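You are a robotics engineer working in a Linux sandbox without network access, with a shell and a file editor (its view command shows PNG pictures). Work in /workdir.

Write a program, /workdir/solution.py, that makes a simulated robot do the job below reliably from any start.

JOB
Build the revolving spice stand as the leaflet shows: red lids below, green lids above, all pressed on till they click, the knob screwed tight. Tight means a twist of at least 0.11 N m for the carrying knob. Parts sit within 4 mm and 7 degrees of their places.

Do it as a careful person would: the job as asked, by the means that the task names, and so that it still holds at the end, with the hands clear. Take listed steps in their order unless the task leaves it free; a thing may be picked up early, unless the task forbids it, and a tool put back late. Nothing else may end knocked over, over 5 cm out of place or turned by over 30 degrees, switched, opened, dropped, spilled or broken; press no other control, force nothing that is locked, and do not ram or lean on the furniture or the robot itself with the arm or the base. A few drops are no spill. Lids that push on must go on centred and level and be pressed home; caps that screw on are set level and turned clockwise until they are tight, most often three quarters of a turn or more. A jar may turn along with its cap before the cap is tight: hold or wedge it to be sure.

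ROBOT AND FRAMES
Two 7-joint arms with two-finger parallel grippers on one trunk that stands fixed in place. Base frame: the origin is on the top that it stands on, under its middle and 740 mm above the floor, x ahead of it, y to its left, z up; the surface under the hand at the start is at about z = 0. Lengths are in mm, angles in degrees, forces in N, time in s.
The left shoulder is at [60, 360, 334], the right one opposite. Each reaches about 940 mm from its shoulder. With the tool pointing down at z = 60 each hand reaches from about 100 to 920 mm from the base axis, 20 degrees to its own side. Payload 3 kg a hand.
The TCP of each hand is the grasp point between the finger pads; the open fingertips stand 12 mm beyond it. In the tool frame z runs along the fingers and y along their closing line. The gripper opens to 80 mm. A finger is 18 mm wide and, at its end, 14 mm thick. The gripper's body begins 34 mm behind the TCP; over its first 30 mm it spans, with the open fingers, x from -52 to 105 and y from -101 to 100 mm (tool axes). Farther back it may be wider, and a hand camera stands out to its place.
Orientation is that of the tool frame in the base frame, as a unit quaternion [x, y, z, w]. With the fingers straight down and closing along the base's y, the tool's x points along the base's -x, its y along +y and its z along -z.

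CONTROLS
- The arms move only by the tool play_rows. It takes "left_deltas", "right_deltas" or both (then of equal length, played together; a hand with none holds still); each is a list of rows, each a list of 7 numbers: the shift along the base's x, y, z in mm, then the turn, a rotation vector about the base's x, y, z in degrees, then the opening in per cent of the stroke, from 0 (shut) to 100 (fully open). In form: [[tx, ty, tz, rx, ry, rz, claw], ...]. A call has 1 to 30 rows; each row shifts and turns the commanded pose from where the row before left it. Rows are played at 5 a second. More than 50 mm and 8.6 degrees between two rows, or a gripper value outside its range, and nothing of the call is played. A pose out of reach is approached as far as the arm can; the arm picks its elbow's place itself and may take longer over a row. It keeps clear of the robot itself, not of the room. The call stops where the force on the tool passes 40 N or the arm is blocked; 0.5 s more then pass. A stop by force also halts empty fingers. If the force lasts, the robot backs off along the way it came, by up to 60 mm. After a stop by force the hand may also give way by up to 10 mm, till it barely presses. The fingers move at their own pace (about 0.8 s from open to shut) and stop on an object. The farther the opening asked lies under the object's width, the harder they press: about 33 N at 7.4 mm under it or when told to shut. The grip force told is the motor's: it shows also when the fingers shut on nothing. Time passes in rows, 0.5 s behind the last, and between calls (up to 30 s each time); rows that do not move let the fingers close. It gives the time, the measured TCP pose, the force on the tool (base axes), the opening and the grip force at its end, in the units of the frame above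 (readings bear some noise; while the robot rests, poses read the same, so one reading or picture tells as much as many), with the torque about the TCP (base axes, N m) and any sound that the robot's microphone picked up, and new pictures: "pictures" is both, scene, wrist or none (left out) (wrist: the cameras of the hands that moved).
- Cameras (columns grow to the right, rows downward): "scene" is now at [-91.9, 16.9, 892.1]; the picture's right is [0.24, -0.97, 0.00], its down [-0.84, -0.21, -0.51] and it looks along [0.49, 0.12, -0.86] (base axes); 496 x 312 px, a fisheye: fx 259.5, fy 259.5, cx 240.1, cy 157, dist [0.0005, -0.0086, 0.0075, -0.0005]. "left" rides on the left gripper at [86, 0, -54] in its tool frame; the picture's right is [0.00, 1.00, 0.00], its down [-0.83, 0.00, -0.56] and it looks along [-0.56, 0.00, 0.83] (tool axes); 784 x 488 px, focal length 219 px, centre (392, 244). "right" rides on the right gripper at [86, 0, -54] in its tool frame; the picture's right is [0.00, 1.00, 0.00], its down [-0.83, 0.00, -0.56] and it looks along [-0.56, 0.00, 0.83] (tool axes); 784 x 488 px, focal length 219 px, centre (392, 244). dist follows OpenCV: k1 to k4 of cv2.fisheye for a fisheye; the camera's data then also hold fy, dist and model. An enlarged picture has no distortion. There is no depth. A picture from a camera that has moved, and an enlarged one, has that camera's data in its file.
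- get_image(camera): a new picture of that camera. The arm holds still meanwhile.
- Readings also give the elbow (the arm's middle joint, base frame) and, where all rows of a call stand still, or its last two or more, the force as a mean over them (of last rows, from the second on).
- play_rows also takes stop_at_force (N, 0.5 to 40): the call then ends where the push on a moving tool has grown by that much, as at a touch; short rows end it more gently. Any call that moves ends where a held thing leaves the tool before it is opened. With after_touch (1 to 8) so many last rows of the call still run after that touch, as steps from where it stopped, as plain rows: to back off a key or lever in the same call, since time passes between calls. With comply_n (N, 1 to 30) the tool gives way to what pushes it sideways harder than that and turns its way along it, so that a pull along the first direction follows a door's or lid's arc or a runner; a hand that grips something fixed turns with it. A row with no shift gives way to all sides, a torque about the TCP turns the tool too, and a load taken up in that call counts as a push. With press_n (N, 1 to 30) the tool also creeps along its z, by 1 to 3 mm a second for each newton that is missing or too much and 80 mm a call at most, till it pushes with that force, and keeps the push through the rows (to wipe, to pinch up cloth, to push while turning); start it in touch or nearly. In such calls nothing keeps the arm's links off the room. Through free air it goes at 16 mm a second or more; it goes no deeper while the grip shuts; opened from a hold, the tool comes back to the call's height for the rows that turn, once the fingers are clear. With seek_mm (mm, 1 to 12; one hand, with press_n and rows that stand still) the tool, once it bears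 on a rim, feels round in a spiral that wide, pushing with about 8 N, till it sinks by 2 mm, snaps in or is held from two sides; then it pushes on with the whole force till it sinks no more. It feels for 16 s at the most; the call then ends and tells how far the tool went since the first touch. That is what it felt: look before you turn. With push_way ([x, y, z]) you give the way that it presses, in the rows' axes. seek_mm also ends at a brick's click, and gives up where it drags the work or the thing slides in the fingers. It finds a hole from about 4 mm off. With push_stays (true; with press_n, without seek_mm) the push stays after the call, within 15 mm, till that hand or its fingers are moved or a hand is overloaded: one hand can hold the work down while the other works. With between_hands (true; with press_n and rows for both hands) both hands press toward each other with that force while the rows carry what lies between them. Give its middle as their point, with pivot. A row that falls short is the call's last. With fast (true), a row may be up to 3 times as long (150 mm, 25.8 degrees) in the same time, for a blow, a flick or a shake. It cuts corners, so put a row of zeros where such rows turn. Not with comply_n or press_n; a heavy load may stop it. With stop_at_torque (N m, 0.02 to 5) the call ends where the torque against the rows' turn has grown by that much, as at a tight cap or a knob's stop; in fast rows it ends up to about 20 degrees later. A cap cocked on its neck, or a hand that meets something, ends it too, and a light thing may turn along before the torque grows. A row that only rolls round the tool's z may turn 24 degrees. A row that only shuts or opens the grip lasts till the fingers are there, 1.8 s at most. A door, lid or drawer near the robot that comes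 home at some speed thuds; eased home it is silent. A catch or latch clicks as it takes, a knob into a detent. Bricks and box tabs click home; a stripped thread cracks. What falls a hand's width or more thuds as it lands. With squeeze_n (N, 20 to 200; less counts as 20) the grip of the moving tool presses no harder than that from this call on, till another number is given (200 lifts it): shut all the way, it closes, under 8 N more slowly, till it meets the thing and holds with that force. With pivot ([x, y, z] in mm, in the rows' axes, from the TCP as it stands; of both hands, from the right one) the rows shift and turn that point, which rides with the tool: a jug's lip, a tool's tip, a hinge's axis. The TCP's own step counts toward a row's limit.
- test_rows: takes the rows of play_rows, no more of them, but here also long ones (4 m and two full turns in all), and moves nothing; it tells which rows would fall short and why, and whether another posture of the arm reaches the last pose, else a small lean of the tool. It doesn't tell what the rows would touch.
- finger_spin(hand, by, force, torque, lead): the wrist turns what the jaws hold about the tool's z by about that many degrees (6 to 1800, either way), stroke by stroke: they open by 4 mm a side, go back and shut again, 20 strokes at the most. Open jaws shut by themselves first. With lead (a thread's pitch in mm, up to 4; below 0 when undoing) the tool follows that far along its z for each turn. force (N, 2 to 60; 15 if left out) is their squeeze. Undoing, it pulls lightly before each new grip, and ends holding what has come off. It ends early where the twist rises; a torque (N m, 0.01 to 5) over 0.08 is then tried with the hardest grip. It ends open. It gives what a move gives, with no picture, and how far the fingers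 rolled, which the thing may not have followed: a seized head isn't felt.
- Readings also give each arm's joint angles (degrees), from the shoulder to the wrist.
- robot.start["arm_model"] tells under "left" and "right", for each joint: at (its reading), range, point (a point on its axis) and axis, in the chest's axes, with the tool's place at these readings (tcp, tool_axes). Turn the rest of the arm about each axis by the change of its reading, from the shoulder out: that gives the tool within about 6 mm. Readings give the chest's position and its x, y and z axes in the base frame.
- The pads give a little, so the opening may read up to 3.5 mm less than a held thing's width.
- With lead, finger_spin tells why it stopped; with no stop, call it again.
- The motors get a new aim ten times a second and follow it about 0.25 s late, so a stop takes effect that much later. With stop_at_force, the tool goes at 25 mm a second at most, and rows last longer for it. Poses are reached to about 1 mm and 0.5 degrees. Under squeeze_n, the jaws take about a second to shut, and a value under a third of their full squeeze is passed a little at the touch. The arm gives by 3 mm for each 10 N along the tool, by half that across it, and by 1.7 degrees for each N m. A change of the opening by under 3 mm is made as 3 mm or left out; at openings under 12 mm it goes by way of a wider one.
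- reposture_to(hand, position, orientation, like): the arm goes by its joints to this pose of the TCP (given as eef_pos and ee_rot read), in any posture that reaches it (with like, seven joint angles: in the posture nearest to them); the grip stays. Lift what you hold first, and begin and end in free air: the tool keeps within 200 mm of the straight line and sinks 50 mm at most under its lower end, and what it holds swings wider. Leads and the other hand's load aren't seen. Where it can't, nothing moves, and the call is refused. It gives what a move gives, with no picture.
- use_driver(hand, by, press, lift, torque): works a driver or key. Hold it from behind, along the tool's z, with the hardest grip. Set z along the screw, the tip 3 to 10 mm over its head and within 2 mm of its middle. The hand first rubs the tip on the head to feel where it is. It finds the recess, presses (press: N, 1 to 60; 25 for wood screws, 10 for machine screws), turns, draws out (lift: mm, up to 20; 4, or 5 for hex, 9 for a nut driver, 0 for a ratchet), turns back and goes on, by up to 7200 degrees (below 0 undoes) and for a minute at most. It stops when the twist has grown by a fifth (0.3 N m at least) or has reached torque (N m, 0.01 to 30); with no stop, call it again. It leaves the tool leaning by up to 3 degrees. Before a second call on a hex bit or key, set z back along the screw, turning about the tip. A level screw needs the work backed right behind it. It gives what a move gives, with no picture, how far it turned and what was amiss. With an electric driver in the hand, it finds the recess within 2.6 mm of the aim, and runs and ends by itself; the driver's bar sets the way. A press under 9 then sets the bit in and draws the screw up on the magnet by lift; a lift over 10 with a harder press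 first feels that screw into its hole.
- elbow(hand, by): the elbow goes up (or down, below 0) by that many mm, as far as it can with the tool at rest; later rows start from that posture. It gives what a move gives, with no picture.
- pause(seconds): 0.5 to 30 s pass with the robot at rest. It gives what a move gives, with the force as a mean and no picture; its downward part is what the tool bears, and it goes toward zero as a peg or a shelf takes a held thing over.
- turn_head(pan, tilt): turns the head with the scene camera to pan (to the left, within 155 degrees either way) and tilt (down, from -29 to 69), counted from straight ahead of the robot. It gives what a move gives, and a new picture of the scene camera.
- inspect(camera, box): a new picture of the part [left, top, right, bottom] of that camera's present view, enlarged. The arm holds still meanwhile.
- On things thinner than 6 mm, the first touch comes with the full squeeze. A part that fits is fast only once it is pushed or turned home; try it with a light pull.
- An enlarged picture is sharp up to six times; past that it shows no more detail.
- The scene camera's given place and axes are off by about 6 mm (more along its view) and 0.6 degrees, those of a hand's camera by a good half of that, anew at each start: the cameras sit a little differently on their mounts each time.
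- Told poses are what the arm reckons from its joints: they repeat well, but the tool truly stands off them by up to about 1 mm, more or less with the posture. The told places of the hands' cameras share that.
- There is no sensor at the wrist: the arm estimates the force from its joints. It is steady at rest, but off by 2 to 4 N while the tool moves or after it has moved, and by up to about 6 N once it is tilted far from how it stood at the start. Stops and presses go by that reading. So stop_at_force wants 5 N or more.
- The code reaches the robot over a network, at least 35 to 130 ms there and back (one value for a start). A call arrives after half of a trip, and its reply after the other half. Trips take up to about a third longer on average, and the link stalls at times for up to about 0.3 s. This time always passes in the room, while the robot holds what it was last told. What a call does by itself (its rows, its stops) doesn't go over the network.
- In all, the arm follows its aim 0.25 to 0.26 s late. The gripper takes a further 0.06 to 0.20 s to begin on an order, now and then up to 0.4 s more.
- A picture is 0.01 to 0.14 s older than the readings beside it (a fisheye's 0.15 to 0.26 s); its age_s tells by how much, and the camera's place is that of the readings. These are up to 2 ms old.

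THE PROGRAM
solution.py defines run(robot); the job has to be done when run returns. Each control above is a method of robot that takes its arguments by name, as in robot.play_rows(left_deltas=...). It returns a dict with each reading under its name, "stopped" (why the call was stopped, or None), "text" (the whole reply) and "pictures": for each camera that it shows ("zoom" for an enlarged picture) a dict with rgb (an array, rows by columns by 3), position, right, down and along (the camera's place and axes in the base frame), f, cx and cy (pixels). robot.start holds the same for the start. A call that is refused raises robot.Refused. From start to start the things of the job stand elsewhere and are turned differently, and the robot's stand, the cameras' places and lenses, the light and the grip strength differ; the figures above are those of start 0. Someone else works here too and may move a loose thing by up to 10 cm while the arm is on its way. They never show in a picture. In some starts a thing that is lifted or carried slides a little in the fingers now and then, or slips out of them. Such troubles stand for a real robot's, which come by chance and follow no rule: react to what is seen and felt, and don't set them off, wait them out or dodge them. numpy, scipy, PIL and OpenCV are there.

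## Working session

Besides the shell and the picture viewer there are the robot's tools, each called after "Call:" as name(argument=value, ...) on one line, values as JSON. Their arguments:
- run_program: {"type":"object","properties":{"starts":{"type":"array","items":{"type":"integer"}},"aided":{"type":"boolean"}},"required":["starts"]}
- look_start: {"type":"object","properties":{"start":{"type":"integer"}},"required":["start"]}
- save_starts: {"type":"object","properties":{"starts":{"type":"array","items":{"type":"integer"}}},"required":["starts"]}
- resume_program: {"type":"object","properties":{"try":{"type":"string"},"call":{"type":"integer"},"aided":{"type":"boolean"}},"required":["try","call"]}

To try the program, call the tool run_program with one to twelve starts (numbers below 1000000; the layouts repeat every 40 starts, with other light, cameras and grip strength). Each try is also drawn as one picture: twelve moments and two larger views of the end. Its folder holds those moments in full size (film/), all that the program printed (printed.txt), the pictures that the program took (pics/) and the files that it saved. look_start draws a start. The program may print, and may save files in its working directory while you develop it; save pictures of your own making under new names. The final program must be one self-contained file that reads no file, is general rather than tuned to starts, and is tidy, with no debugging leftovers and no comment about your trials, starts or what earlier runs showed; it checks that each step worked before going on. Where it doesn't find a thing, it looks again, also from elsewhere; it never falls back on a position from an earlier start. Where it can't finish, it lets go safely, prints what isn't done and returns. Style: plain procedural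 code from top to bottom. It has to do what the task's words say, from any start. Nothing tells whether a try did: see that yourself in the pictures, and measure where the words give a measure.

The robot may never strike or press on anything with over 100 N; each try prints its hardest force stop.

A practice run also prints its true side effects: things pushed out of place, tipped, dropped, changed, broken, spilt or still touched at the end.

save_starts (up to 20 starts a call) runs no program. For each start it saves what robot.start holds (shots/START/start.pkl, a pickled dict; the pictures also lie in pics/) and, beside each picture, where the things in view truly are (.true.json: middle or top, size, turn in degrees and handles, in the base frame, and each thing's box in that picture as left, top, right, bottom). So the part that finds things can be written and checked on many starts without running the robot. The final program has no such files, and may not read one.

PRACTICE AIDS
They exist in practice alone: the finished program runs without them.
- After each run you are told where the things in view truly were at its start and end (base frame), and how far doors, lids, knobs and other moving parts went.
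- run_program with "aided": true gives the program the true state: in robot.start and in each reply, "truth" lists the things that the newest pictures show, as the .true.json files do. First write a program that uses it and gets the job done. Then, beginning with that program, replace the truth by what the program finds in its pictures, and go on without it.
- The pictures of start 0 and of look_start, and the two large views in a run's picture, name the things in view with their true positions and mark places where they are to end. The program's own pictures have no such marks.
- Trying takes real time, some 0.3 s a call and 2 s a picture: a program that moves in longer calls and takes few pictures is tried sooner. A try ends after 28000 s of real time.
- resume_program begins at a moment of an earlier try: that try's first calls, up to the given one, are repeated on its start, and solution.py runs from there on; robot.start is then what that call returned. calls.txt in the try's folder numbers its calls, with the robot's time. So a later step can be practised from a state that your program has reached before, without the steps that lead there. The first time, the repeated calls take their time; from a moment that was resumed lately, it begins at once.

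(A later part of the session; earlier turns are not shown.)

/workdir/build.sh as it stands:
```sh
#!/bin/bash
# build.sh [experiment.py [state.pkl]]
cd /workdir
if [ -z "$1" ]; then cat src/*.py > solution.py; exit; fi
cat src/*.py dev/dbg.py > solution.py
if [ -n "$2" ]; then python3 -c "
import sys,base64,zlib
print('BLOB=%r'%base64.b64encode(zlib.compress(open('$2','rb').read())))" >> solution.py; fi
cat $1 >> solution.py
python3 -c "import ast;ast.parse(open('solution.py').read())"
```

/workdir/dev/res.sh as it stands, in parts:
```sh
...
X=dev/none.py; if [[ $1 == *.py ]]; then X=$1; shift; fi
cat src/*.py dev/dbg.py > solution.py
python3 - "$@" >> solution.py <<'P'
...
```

Call:
run_program(starts=[20,21,22,23,24,25,26,27,28,29])

```text
start 20: the program ran to its end; ended at 1739 s after 1898 calls; force stops 0; side effects: none; picture: runs/057_start20/film.png
truly, at the start (base frame, mm): spice stand foot middle [408.0, -23.0, 81.0], turned -102.0 degrees; jar carousel middle [492.0, 179.0, 15.0], turned -80.0 degrees; spice jar middle [486.0, 331.0, 34.0], turned -96.0 degrees; spice jar middle [293.0, 270.0, 34.0], turned 141.0 degrees; spice jar middle [526.0, 428.0, 34.0], turned -128.0 degrees; spice jar middle [291.0, 394.0, 34.0], turned 70.0 degrees; jar carousel middle [536.0, -244.0, 15.0], turned 170.0 degrees; spice jar middle [520.0, -517.0, 34.0], turned 143.0 degrees; spice jar middle [594.0, -402.0, 34.0], turned -2.0 degrees; spice jar middle [56.0, -127.0, 34.0], turned 31.0 degrees; spice jar middle [382.0, -413.0, 34.0], turned -172.0 degrees; spacer tube middle [293.0, -161.0, 35.0], turned 145.0 degrees; jar lid middle [379.0, 351.0, 9.0], turned -116.0 degrees; jar lid middle [546.0, 17.0, 9.0], turned -94.0 degrees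; jar lid middle [146.0, 254.0, 9.0], turned 64.0 degrees; jar lid middle [241.0, 39.0, 9.0], turned 48.0 degrees
truly, at the end (base frame, mm): spice stand foot middle [408.0, -23.0, 81.0], turned -102.0 degrees; jar carousel middle [408.0, -23.0, 135.0], turned -60.0 degrees; spice jar middle [459.0, -36.0, 58.0], turned -21.0 degrees; spice jar middle [460.0, -37.0, 158.0], turned 155.0 degrees; spice jar middle [395.0, -74.0, 58.0], turned 144.0 degrees; spice jar middle [356.0, -9.0, 158.0], turned -95.0 degrees; jar carousel middle [408.0, -22.0, 35.0], turned -149.0 degrees; spice jar middle [356.0, -9.0, 58.0], turned -169.0 degrees; spice jar middle [43.0, -224.0, 34.0], turned 33.0 degrees; spice jar middle [422.0, 30.0, 158.0], turned -113.0 degrees; jar lid middle [395.0, -74.0, 91.0], turned -33.0 degrees; jar lid middle [356.0, -9.0, 91.0], turned 140.0 degrees; jar lid middle [301.0, -345.0, 9.0], turned -130.0 degrees; jar lid middle [198.0, 123.0, 9.0], turned -83.0 degrees; jar lid middle [242.0, -421.0, 9.0], turned 173.0 degrees; jar lid middle [278.0, 480.0, 9.0], turned 66.0 degrees
Planning anew: the right hand finds no way to the red lid.
Looking again: the fingers met something at the red lid.
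Looking again: the right hand stopped short: it strayed from its way.
Looking again: the jar is not where it was.
Planning anew: the right hand finds no way to the jar.
Planning anew: the right hand finds no way to the jar.
Planning anew: the left hand finds no way to the jar.
Planning anew: the right hand finds no way to the jar.
Planning anew: the left hand finds no way to the jar.
Planning anew: the left hand finds no way to the jar.
Planning anew: the right hand finds no way to the jar.
Looking again: things were moved for a fallen jar.
Looking again: no jar is in reach.
Looking again: no jar is in reach.
Looking again: no jar is in reach.
Looking again: no jar is in reach.
Looking again: no jar is in reach.
Looking again: no jar is in reach.
Not done: jar, green lid, green lid, green lid, green lid, knob.

start 21: the program ran to its end; ended at 407 s after 362 calls; force stops 0; side effects: none; picture: runs/057_start21/film.png
truly, at the start (base frame, mm): spice stand foot middle [378.0, 172.0, 81.0], turned -92.0 degrees; jar carousel middle [485.0, 360.0, 15.0], turned -90.0 degrees; spice jar middle [245.0, 475.0, 34.0], turned 89.0 degrees; spice jar middle [431.0, 575.0, 34.0], turned -174.0 degrees; spice jar middle [512.0, 567.0, 34.0], turned 177.0 degrees; jar carousel middle [686.0, 39.0, 15.0], turned -174.0 degrees; spice jar middle [441.0, 36.0, 34.0], turned 141.0 degrees; spice jar middle [623.0, -162.0, 34.0], turned 106.0 degrees; spice jar middle [344.0, -317.0, 34.0], turned 15.0 degrees; spice jar middle [477.0, -280.0, 34.0], turned -62.0 degrees; spacer tube middle [329.0, -51.0, 35.0], turned 171.0 degrees; jar lid middle [323.0, 508.0, 9.0], turned 156.0 degrees; jar lid middle [508.0, 130.0, 9.0], turned 117.0 degrees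; jar lid middle [250.0, 194.0, 9.0], turned -96.0 degrees; jar lid middle [360.0, 33.0, 9.0], turned -162.0 degrees; jar lid middle [256.0, -34.0, 9.0], turned -142.0 degrees
truly, at the end (base frame, mm): spice stand foot middle [378.0, 172.0, 81.0], turned -92.0 degrees; jar carousel middle [485.0, 360.0, 15.0], turned -90.0 degrees; spice jar middle [245.0, 475.0, 34.0], turned 89.0 degrees; spice jar middle [431.0, 575.0, 34.0], turned -174.0 degrees; spice jar middle [178.0, 568.0, 34.0], turned -147.0 degrees; spice jar middle [512.0, 567.0, 34.0], turned 177.0 degrees; jar carousel middle [686.0, 39.0, 15.0], turned -174.0 degrees; spice jar middle [441.0, 36.0, 34.0], turned 141.0 degrees; spice jar middle [623.0, -162.0, 34.0], turned 106.0 degrees; spice jar middle [344.0, -317.0, 34.0], turned 15.0 degrees; spice jar middle [477.0, -280.0, 34.0], turned -62.0 degrees; spacer tube middle [329.0, -51.0, 35.0], turned 171.0 degrees; jar lid middle [323.0, 508.0, 9.0], turned 156.0 degrees; jar lid middle [508.0, 130.0, 9.0], turned 117.0 degrees; jar lid middle [250.0, 194.0, 9.0], turned -96.0 degrees; jar lid middle [360.0, 33.0, 9.0], turned -162.0 degrees
Looking again: the right camera did not see a carousel well enough.
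Looking again: the right camera did not see a carousel well enough.
Looking again: the right camera did not see a carousel well enough.
Looking again: the right camera did not see a carousel well enough.
Looking again: the right camera did not see a carousel well enough.
Looking again: the right camera did not see a carousel well enough.
Looking again: the right camera did not see a carousel well enough.
Looking again: the right camera did not see a carousel well enough.
Not done: carousel, jar, jar, jar, jar, red lid, red lid, red lid, red lid, spacer, carousel, jar, jar, jar, jar, green lid, green lid, green lid, green lid, knob.

start 22: the program ran to its end; ended at 3011 s after 2423 calls; force stops 0; side effects: none; picture: runs/057_start22/film.png
truly, at the start (base frame, mm): spice stand foot middle [171.0, 87.0, 81.0], turned 50.0 degrees; jar carousel middle [490.0, 251.0, 15.0], turned -88.0 degrees; spice jar middle [416.0, 469.0, 34.0], turned -178.0 degrees; spice jar middle [392.0, 600.0, 34.0], turned 12.0 degrees; spice jar middle [271.0, 436.0, 34.0], turned 25.0 degrees; spice jar middle [490.0, 493.0, 34.0], turned 123.0 degrees; jar carousel middle [491.0, -129.0, 15.0], turned -85.0 degrees; spice jar middle [453.0, -298.0, 34.0], turned 159.0 degrees; spice jar middle [344.0, -410.0, 34.0], turned -8.0 degrees; spice jar middle [307.0, -244.0, 34.0], turned 18.0 degrees; spice jar middle [568.0, -339.0, 34.0], turned -2.0 degrees; spacer tube middle [339.0, -93.0, 35.0], turned 147.0 degrees; jar lid middle [331.0, 349.0, 9.0], turned -7.0 degrees; jar lid middle [357.0, 47.0, 9.0], turned 145.0 degrees; jar lid middle [551.0, 29.0, 9.0], turned 2.0 degrees; jar lid middle [266.0, -75.0, 9.0], turned -116.0 degrees
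truly, at the end (base frame, mm): spice stand foot middle [171.0, 87.0, 81.0], turned 50.0 degrees; jar carousel middle [170.0, 87.0, 35.0], turned 34.0 degrees; spice jar middle [486.0, 219.0, 34.0], turned -101.0 degrees; spice jar middle [722.0, -262.0, 22.0], turned -89.0 degrees; spice jar middle [427.0, -350.0, 22.0], turned -125.0 degrees; spice jar middle [462.0, 100.0, 34.0], turned 18.0 degrees; jar carousel middle [491.0, -129.0, 15.0], turned -85.0 degrees; spice jar middle [223.0, 77.0, 58.0], turned -139.0 degrees; spice jar middle [160.0, 33.0, 58.0], turned 55.0 degrees; spice jar middle [222.0, -213.0, 34.0], turned 164.0 degrees; spice jar middle [181.0, 139.0, 58.0], turned 107.0 degrees; spacer tube middle [339.0, -93.0, 35.0], turned 147.0 degrees; jar lid middle [331.0, 349.0, 9.0], turned -7.0 degrees; jar lid middle [357.0, 47.0, 9.0], turned 145.0 degrees; jar lid middle [551.0, 29.0, 9.0], turned 2.0 degrees; jar lid middle [266.0, -75.0, 9.0], turned -116.0 degrees
Looking again: the jar is not where it was.
Looking again: the left hand lost its load.
Looking again: the right hand lost its load.
Looking again: the left hand lost its load.
Looking again: the left hand lost its load.
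Looking again: the right hand lost its load.
Looking again: the left hand lost its load.
Planning anew: the left hand finds no way to the jar.
Looking again: the jar is not where it was.
Looking again: the right hand lost its load.
Not done: jar, red lid, red lid, red lid, red lid, spacer, carousel, jar, jar, jar, jar, green lid, green lid, green lid, green lid, knob.

start 23: the program ran to its end; ended at 4497 s after 3643 calls; force stops 1, the hardest at 40 N; side effects: none; picture: runs/057_start23/film.png
truly, at the start (base frame, mm): spice stand foot middle [246.0, 264.0, 81.0], turned -65.0 degrees; jar carousel middle [495.0, 336.0, 15.0], turned -91.0 degrees; spice jar middle [451.0, 466.0, 34.0], turned 3.0 degrees; spice jar middle [562.0, 667.0, 34.0], turned -172.0 degrees; jar carousel middle [624.0, 63.0, 15.0], turned -4.0 degrees; spice jar middle [299.0, -334.0, 34.0], turned 177.0 degrees; spice jar middle [239.0, -162.0, 34.0], turned -107.0 degrees; spice jar middle [473.0, -142.0, 34.0], turned 34.0 degrees; spice jar middle [682.0, -140.0, 34.0], turned 149.0 degrees; spacer tube middle [405.0, 224.0, 35.0], turned 6.0 degrees; jar lid middle [332.0, 54.0, 9.0], turned -137.0 degrees; jar lid middle [159.0, -192.0, 9.0], turned 92.0 degrees; jar lid middle [333.0, 403.0, 9.0], turned 100.0 degrees; jar lid middle [353.0, -240.0, 9.0], turned 148.0 degrees; jar lid middle [261.0, 119.0, 9.0], turned 179.0 degrees; jar lid middle [406.0, 138.0, 9.0], turned -95.0 degrees
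truly, at the end (base frame, mm): spice stand foot middle [246.0, 264.0, 81.0], turned -65.0 degrees; jar carousel middle [495.0, 336.0, 15.0], turned -91.0 degrees; spice jar middle [582.0, 3.0, 34.0], turned 150.0 degrees; spice jar middle [544.0, 70.0, 22.0], turned 165.0 degrees; spice jar middle [222.0, 2.0, 34.0], turned 180.0 degrees; spice jar middle [462.0, 26.0, 34.0], turned -112.0 degrees; jar carousel middle [246.0, 264.0, 35.0], turned 60.0 degrees; spice jar middle [486.0, -93.0, 34.0], turned -29.0 degrees; spice jar middle [298.0, 277.0, 58.0], turned -136.0 degrees; spice jar middle [260.0, 212.0, 58.0], turned 110.0 degrees; spice jar middle [231.0, 316.0, 58.0], turned 135.0 degrees; spacer tube middle [405.0, 224.0, 35.0], turned 6.0 degrees; jar lid middle [332.0, 54.0, 9.0], turned -137.0 degrees; jar lid middle [159.0, -192.0, 9.0], turned 92.0 degrees; jar lid middle [333.0, 403.0, 9.0], turned 100.0 degrees; jar lid middle [353.0, -240.0, 9.0], turned 148.0 degrees
Looking again: the left hand lost its load.
Looking again: the left hand lost its load.
Looking again: the left hand lost its load.
Looking again: the left hand lost its load.
Looking again: the left hand lost its load.
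Looking again: the right hand lost its load.
Looking again: the left hand lost its load.
Looking again: the left hand lost its load.
Not done: jar, red lid, red lid, red lid, red lid, spacer, carousel, jar, jar, jar, jar, green lid, green lid, green lid, green lid, knob.

start 24: the program ran to its end; ended at 1686 s after 1330 calls; force stops 1, the hardest at 40 N; side effects: none; picture: runs/057_start24/film.png
truly, at the start (base frame, mm): spice stand foot middle [434.0, -32.0, 81.0], turned -94.0 degrees; jar carousel middle [487.0, 174.0, 15.0], turned 7.0 degrees; spice jar middle [497.0, 347.0, 34.0], turned 40.0 degrees; spice jar middle [547.0, 436.0, 34.0], turned 16.0 degrees; spice jar middle [236.0, 291.0, 34.0], turned 69.0 degrees; spice jar middle [328.0, 454.0, 34.0], turned 115.0 degrees; jar carousel middle [556.0, -227.0, 15.0], turned -72.0 degrees; spice jar middle [113.0, -156.0, 34.0], turned -161.0 degrees; spice jar middle [400.0, -448.0, 34.0], turned 18.0 degrees; spice jar middle [516.0, -486.0, 34.0], turned -49.0 degrees; spice jar middle [703.0, -320.0, 34.0], turned 179.0 degrees; spacer tube middle [567.0, 31.0, 35.0], turned -5.0 degrees; jar lid middle [318.0, 94.0, 9.0], turned -59.0 degrees; jar lid middle [280.0, -107.0, 9.0], turned -131.0 degrees; jar lid middle [125.0, -37.0, 9.0], turned 33.0 degrees; jar lid middle [284.0, -30.0, 9.0], turned 159.0 degrees
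truly, at the end (base frame, mm): spice stand foot middle [434.0, -32.0, 81.0], turned -94.0 degrees; jar carousel middle [434.0, -32.0, 135.0], turned 34.0 degrees; spice jar middle [382.0, -20.0, 58.0], turned -80.0 degrees; spice jar middle [424.0, -85.0, 158.0], turned -173.0 degrees; spice jar middle [423.0, -84.0, 58.0], turned -32.0 degrees; spice jar middle [444.0, 20.0, 158.0], turned -165.0 degrees; jar carousel middle [434.0, -31.0, 35.0], turned -57.0 degrees; spice jar middle [382.0, -22.0, 158.0], turned 38.0 degrees; spice jar middle [487.0, -41.0, 158.0], turned 127.0 degrees; jar lid middle [423.0, -84.0, 91.0], turned -26.0 degrees; jar lid middle [382.0, -20.0, 91.0], turned 130.0 degrees; jar lid middle [382.0, -22.0, 191.0], turned -144.0 degrees; jar lid middle [487.0, -41.0, 191.0], turned 172.0 degrees; jar lid middle [424.0, -85.0, 191.0], turned 176.0 degrees; jar lid middle [444.0, 20.0, 191.0], turned 109.0 degrees; carrying knob middle [434.0, -32.0, 189.0], turned 148.0 degrees
Looking again: the left hand lost its load.
Looking again: the left hand lost its load.
Looking again: the jar is not where it was.
Planning anew: the left hand finds no way to the green lid.
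Looking again: the fingers met something at the knob.
Looking again: a knob had to be drawn out.
The stand is built and its knob is tight.

start 25: the program ran to its end; ended at 1213 s after 811 calls; force stops 0; side effects: none; picture: runs/057_start25/film.png
truly, at the start (base frame, mm): spice stand foot middle [433.0, -21.0, 81.0], turned 81.0 degrees; jar carousel middle [472.0, 184.0, 15.0], turned 6.0 degrees; spice jar middle [451.0, 457.0, 34.0], turned 21.0 degrees; spice jar middle [439.0, 365.0, 34.0], turned -39.0 degrees; spice jar middle [552.0, 327.0, 34.0], turned -75.0 degrees; spice jar middle [340.0, 248.0, 34.0], turned -170.0 degrees; jar carousel middle [663.0, -207.0, 15.0], turned -88.0 degrees; spice jar middle [400.0, -326.0, 34.0], turned 115.0 degrees; spice jar middle [431.0, -424.0, 34.0], turned 7.0 degrees; spice jar middle [446.0, -586.0, 34.0], turned 97.0 degrees; spice jar middle [320.0, -351.0, 34.0], turned -100.0 degrees; spacer tube middle [315.0, -59.0, 35.0], turned 89.0 degrees; jar lid middle [89.0, 60.0, 9.0], turned -179.0 degrees; jar lid middle [298.0, 23.0, 9.0], turned -13.0 degrees; jar lid middle [595.0, -47.0, 9.0], turned 24.0 degrees; jar lid middle [227.0, -368.0, 9.0], turned 129.0 degrees
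truly, at the end (base frame, mm): spice stand foot middle [433.0, -21.0, 81.0], turned 81.0 degrees; jar carousel middle [433.0, -21.0, 135.0], turned 37.0 degrees; spice jar middle [486.0, -29.0, 158.0], turned 28.0 degrees; spice jar middle [441.0, 32.0, 158.0], turned -78.0 degrees; spice jar middle [425.0, -74.0, 58.0], turned -118.0 degrees; spice jar middle [441.0, 31.0, 58.0], turned -164.0 degrees; jar carousel middle [433.0, -22.0, 35.0], turned -144.0 degrees; spice jar middle [381.0, -13.0, 58.0], turned -150.0 degrees; spice jar middle [380.0, -13.0, 158.0], turned -1.0 degrees; spice jar middle [425.0, -74.0, 158.0], turned 157.0 degrees; jar lid middle [381.0, -13.0, 91.0], turned -28.0 degrees; jar lid middle [425.0, -74.0, 91.0], turned 121.0 degrees; jar lid middle [380.0, -13.0, 191.0], turned 7.0 degrees; jar lid middle [425.0, -74.0, 191.0], turned 52.0 degrees; jar lid middle [486.0, -29.0, 191.0], turned 79.0 degrees; jar lid middle [441.0, 32.0, 191.0], turned 71.0 degrees
Looking again: the jar is not where it was.
Planning anew: the left hand finds no way to the jar.
The stand is built and its knob is tight.

start 26: the program ran to its end; ended at 1322 s after 919 calls; force stops 0; side effects: none; picture: runs/057_start26/film.png
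truly, at the start (base frame, mm): spice stand foot middle [359.0, -226.0, 81.0], turned -172.0 degrees; jar carousel middle [485.0, -40.0, 15.0], turned -90.0 degrees; spice jar middle [273.0, -35.0, 34.0], turned 20.0 degrees; spice jar middle [261.0, 126.0, 34.0], turned 126.0 degrees; spice jar middle [565.0, 120.0, 34.0], turned 69.0 degrees; spice jar middle [453.0, 270.0, 34.0], turned 167.0 degrees; jar carousel middle [595.0, -334.0, 15.0], turned 176.0 degrees; spice jar middle [339.0, -402.0, 34.0], turned 72.0 degrees; spice jar middle [234.0, -378.0, 34.0], turned 153.0 degrees; spice jar middle [552.0, -498.0, 34.0], turned -40.0 degrees; spice jar middle [475.0, -546.0, 34.0], turned -148.0 degrees; spacer tube middle [242.0, -121.0, 35.0], turned -3.0 degrees; jar lid middle [207.0, -253.0, 9.0], turned -119.0 degrees; jar lid middle [165.0, -165.0, 9.0], turned 111.0 degrees; jar lid middle [506.0, -199.0, 9.0], turned 120.0 degrees; jar lid middle [335.0, -484.0, 9.0], turned -54.0 degrees
truly, at the end (base frame, mm): jar carousel middle [359.0, -226.0, 35.0], turned 167.0 degrees; spice jar middle [388.0, -270.0, 58.0], turned 94.0 degrees; spice jar middle [314.0, -253.0, 158.0], turned 76.0 degrees; spice jar middle [403.0, -194.0, 158.0], turned 110.0 degrees; jar carousel middle [359.0, -225.0, 135.0], turned 169.0 degrees; spice jar middle [331.0, -179.0, 58.0], turned 58.0 degrees; spice jar middle [535.0, -148.0, 22.0], turned -68.0 degrees; spice jar middle [405.0, -198.0, 58.0], turned -8.0 degrees; spice jar middle [328.0, -180.0, 158.0], turned -42.0 degrees; jar lid middle [331.0, -179.0, 91.0], turned -101.0 degrees; jar lid middle [328.0, -180.0, 191.0], turned -79.0 degrees; jar lid middle [403.0, -194.0, 191.0], turned 21.0 degrees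; jar lid middle [505.0, -162.0, 23.0], turned 116.0 degrees; jar lid middle [314.0, -253.0, 191.0], turned 98.0 degrees; carrying knob middle [359.0, -225.0, 189.0], turned 118.0 degrees
Planning anew: the left hand finds no way to the red lid.
Planning anew: the left hand finds no way to the red lid.
Planning anew: the left hand finds no way to the red lid.
Looking again: the fingers met something at the knob.
Looking again: a knob had to be drawn out.
The stand is built and its knob is tight.

start 27: the program ran to its end; ended at 1229 s after 815 calls; force stops 0; side effects: none; picture: runs/057_start27/film.png
truly, at the start (base frame, mm): spice stand foot middle [366.0, -77.0, 81.0], turned -101.0 degrees; jar carousel middle [494.0, 107.0, 15.0], turned -93.0 degrees; spice jar middle [133.0, 2.0, 34.0], turned 59.0 degrees; spice jar middle [336.0, 334.0, 34.0], turned -144.0 degrees; spice jar middle [255.0, 126.0, 34.0], turned 30.0 degrees; spice jar middle [520.0, 252.0, 34.0], turned -139.0 degrees; jar carousel middle [534.0, -284.0, 15.0], turned 102.0 degrees; spice jar middle [126.0, -220.0, 34.0], turned 29.0 degrees; spice jar middle [226.0, -244.0, 34.0], turned 130.0 degrees; spice jar middle [629.0, -437.0, 34.0], turned 120.0 degrees; spice jar middle [357.0, -350.0, 34.0], turned -118.0 degrees; spacer tube middle [301.0, -254.0, 35.0], turned 42.0 degrees; jar lid middle [150.0, 210.0, 9.0], turned 176.0 degrees; jar lid middle [349.0, 69.0, 9.0], turned 106.0 degrees; jar lid middle [333.0, 189.0, 9.0], turned -125.0 degrees; jar lid middle [224.0, -319.0, 9.0], turned -91.0 degrees
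truly, at the end (base frame, mm): spice stand foot middle [366.0, -78.0, 81.0], turned -101.0 degrees; jar carousel middle [365.0, -77.0, 135.0], turned -99.0 degrees; spice jar middle [322.0, -108.0, 158.0], turned -41.0 degrees; spice jar middle [334.0, -34.0, 158.0], turned -139.0 degrees; spice jar middle [322.0, -107.0, 58.0], turned -41.0 degrees; spice jar middle [396.0, -122.0, 58.0], turned -164.0 degrees; jar carousel middle [366.0, -77.0, 35.0], turned 79.0 degrees; spice jar middle [396.0, -120.0, 158.0], turned 6.0 degrees; spice jar middle [336.0, -33.0, 58.0], turned 56.0 degrees; spice jar middle [411.0, -47.0, 58.0], turned 109.0 degrees; spice jar middle [409.0, -46.0, 158.0], turned -127.0 degrees; spacer tube middle [365.0, -77.0, 85.0], turned 56.0 degrees; jar lid middle [336.0, -33.0, 91.0], turned -62.0 degrees; jar lid middle [396.0, -122.0, 91.0], turned 109.0 degrees; jar lid middle [411.0, -47.0, 91.0], turned -168.0 degrees; jar lid middle [322.0, -107.0, 91.0], turned 104.0 degrees
Looking again: the carousel is not where it was.
The stand is built and its knob is tight.

start 28: the program ran to its end; ended at 1155 s after 774 calls; force stops 0; side effects: none; picture: runs/057_start28/film.png
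truly, at the start (base frame, mm): spice stand foot middle [436.0, -49.0, 81.0], turned -5.0 degrees; jar carousel middle [485.0, 165.0, 15.0], turned -86.0 degrees; spice jar middle [227.0, 182.0, 34.0], turned 101.0 degrees; spice jar middle [166.0, 277.0, 34.0], turned 116.0 degrees; spice jar middle [313.0, 433.0, 34.0], turned 127.0 degrees; spice jar middle [570.0, 323.0, 34.0], turned -6.0 degrees; jar carousel middle [480.0, -236.0, 15.0], turned 12.0 degrees; spice jar middle [326.0, -331.0, 34.0], turned -89.0 degrees; spice jar middle [500.0, -492.0, 34.0], turned -147.0 degrees; spice jar middle [345.0, -492.0, 34.0], turned -149.0 degrees; spice jar middle [520.0, -400.0, 34.0], turned -10.0 degrees; spacer tube middle [224.0, -232.0, 35.0], turned -27.0 degrees; jar lid middle [417.0, 349.0, 9.0], turned -8.0 degrees; jar lid middle [632.0, -90.0, 9.0], turned 57.0 degrees; jar lid middle [246.0, 90.0, 9.0], turned -78.0 degrees; jar lid middle [329.0, -218.0, 9.0], turned 14.0 degrees
truly, at the end (base frame, mm): jar carousel middle [436.0, -49.0, 135.0], turned -59.0 degrees; spice jar middle [449.0, 3.0, 58.0], turned 88.0 degrees; spice jar middle [422.0, -102.0, 158.0], turned 30.0 degrees; spice jar middle [423.0, -100.0, 58.0], turned 115.0 degrees; spice jar middle [487.0, -61.0, 158.0], turned -35.0 degrees; jar carousel middle [436.0, -48.0, 35.0], turned 31.0 degrees; spice jar middle [384.0, -35.0, 58.0], turned -134.0 degrees; spice jar middle [488.0, -61.0, 58.0], turned -160.0 degrees; spice jar middle [384.0, -36.0, 158.0], turned 32.0 degrees; spice jar middle [448.0, 4.0, 158.0], turned 34.0 degrees; spacer tube middle [436.0, -49.0, 85.0], turned 4.0 degrees; jar lid middle [423.0, -100.0, 91.0], turned -37.0 degrees; jar lid middle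 [449.0, 3.0, 91.0], turned 89.0 degrees; jar lid middle [384.0, -35.0, 91.0], turned 14.0 degrees; jar lid middle [488.0, -61.0, 91.0], turned 122.0 degrees; jar lid middle [448.0, 4.0, 191.0], turned -89.0 degrees
Looking again: the jar is not where it was.
The stand is built and its knob is tight.

start 29: the program ran to its end; ended at 1061 s after 722 calls; force stops 0; side effects: none; picture: runs/057_start29/film.png
truly, at the start (base frame, mm): spice stand foot middle [392.0, -31.0, 81.0], turned -17.0 degrees; jar carousel middle [452.0, 167.0, 15.0], turned -98.0 degrees; spice jar middle [186.0, 255.0, 34.0], turned -85.0 degrees; spice jar middle [323.0, 473.0, 34.0], turned -141.0 degrees; spice jar middle [300.0, 298.0, 34.0], turned 85.0 degrees; spice jar middle [421.0, 316.0, 34.0], turned -9.0 degrees; jar carousel middle [474.0, -216.0, 15.0], turned -90.0 degrees; spice jar middle [645.0, -121.0, 34.0], turned 149.0 degrees; spice jar middle [347.0, -407.0, 34.0], turned 49.0 degrees; spice jar middle [474.0, -502.0, 34.0], turned -64.0 degrees; spice jar middle [558.0, -358.0, 34.0], turned -66.0 degrees; spacer tube middle [223.0, -28.0, 35.0], turned -63.0 degrees; jar lid middle [149.0, 135.0, 9.0], turned 19.0 degrees; jar lid middle [565.0, 19.0, 9.0], turned -31.0 degrees; jar lid middle [402.0, 452.0, 9.0], turned 83.0 degrees; jar lid middle [216.0, -326.0, 9.0], turned 56.0 degrees
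truly, at the end (base frame, mm): spice stand foot middle [392.0, -31.0, 81.0], turned -18.0 degrees; jar carousel middle [392.0, -31.0, 135.0], turned -149.0 degrees; spice jar middle [379.0, -82.0, 158.0], turned -158.0 degrees; spice jar middle [340.0, -17.0, 158.0], turned 39.0 degrees; spice jar middle [379.0, -82.0, 58.0], turned 86.0 degrees; spice jar middle [445.0, -42.0, 158.0], turned 23.0 degrees; jar carousel middle [392.0, -30.0, 35.0], turned -60.0 degrees; spice jar middle [405.0, 21.0, 58.0], turned -167.0 degrees; spice jar middle [406.0, 22.0, 158.0], turned 49.0 degrees; spice jar middle [341.0, -17.0, 58.0], turned 102.0 degrees; spice jar middle [444.0, -44.0, 58.0], turned -93.0 degrees; spacer tube middle [392.0, -31.0, 85.0], turned -111.0 degrees; jar lid middle [341.0, -17.0, 91.0], turned 124.0 degrees; jar lid middle [444.0, -44.0, 91.0], turned -74.0 degrees; jar lid middle [405.0, 21.0, 91.0], turned 83.0 degrees; jar lid middle [379.0, -82.0, 91.0], turned -109.0 degrees
The stand is built and its knob is tight.
```

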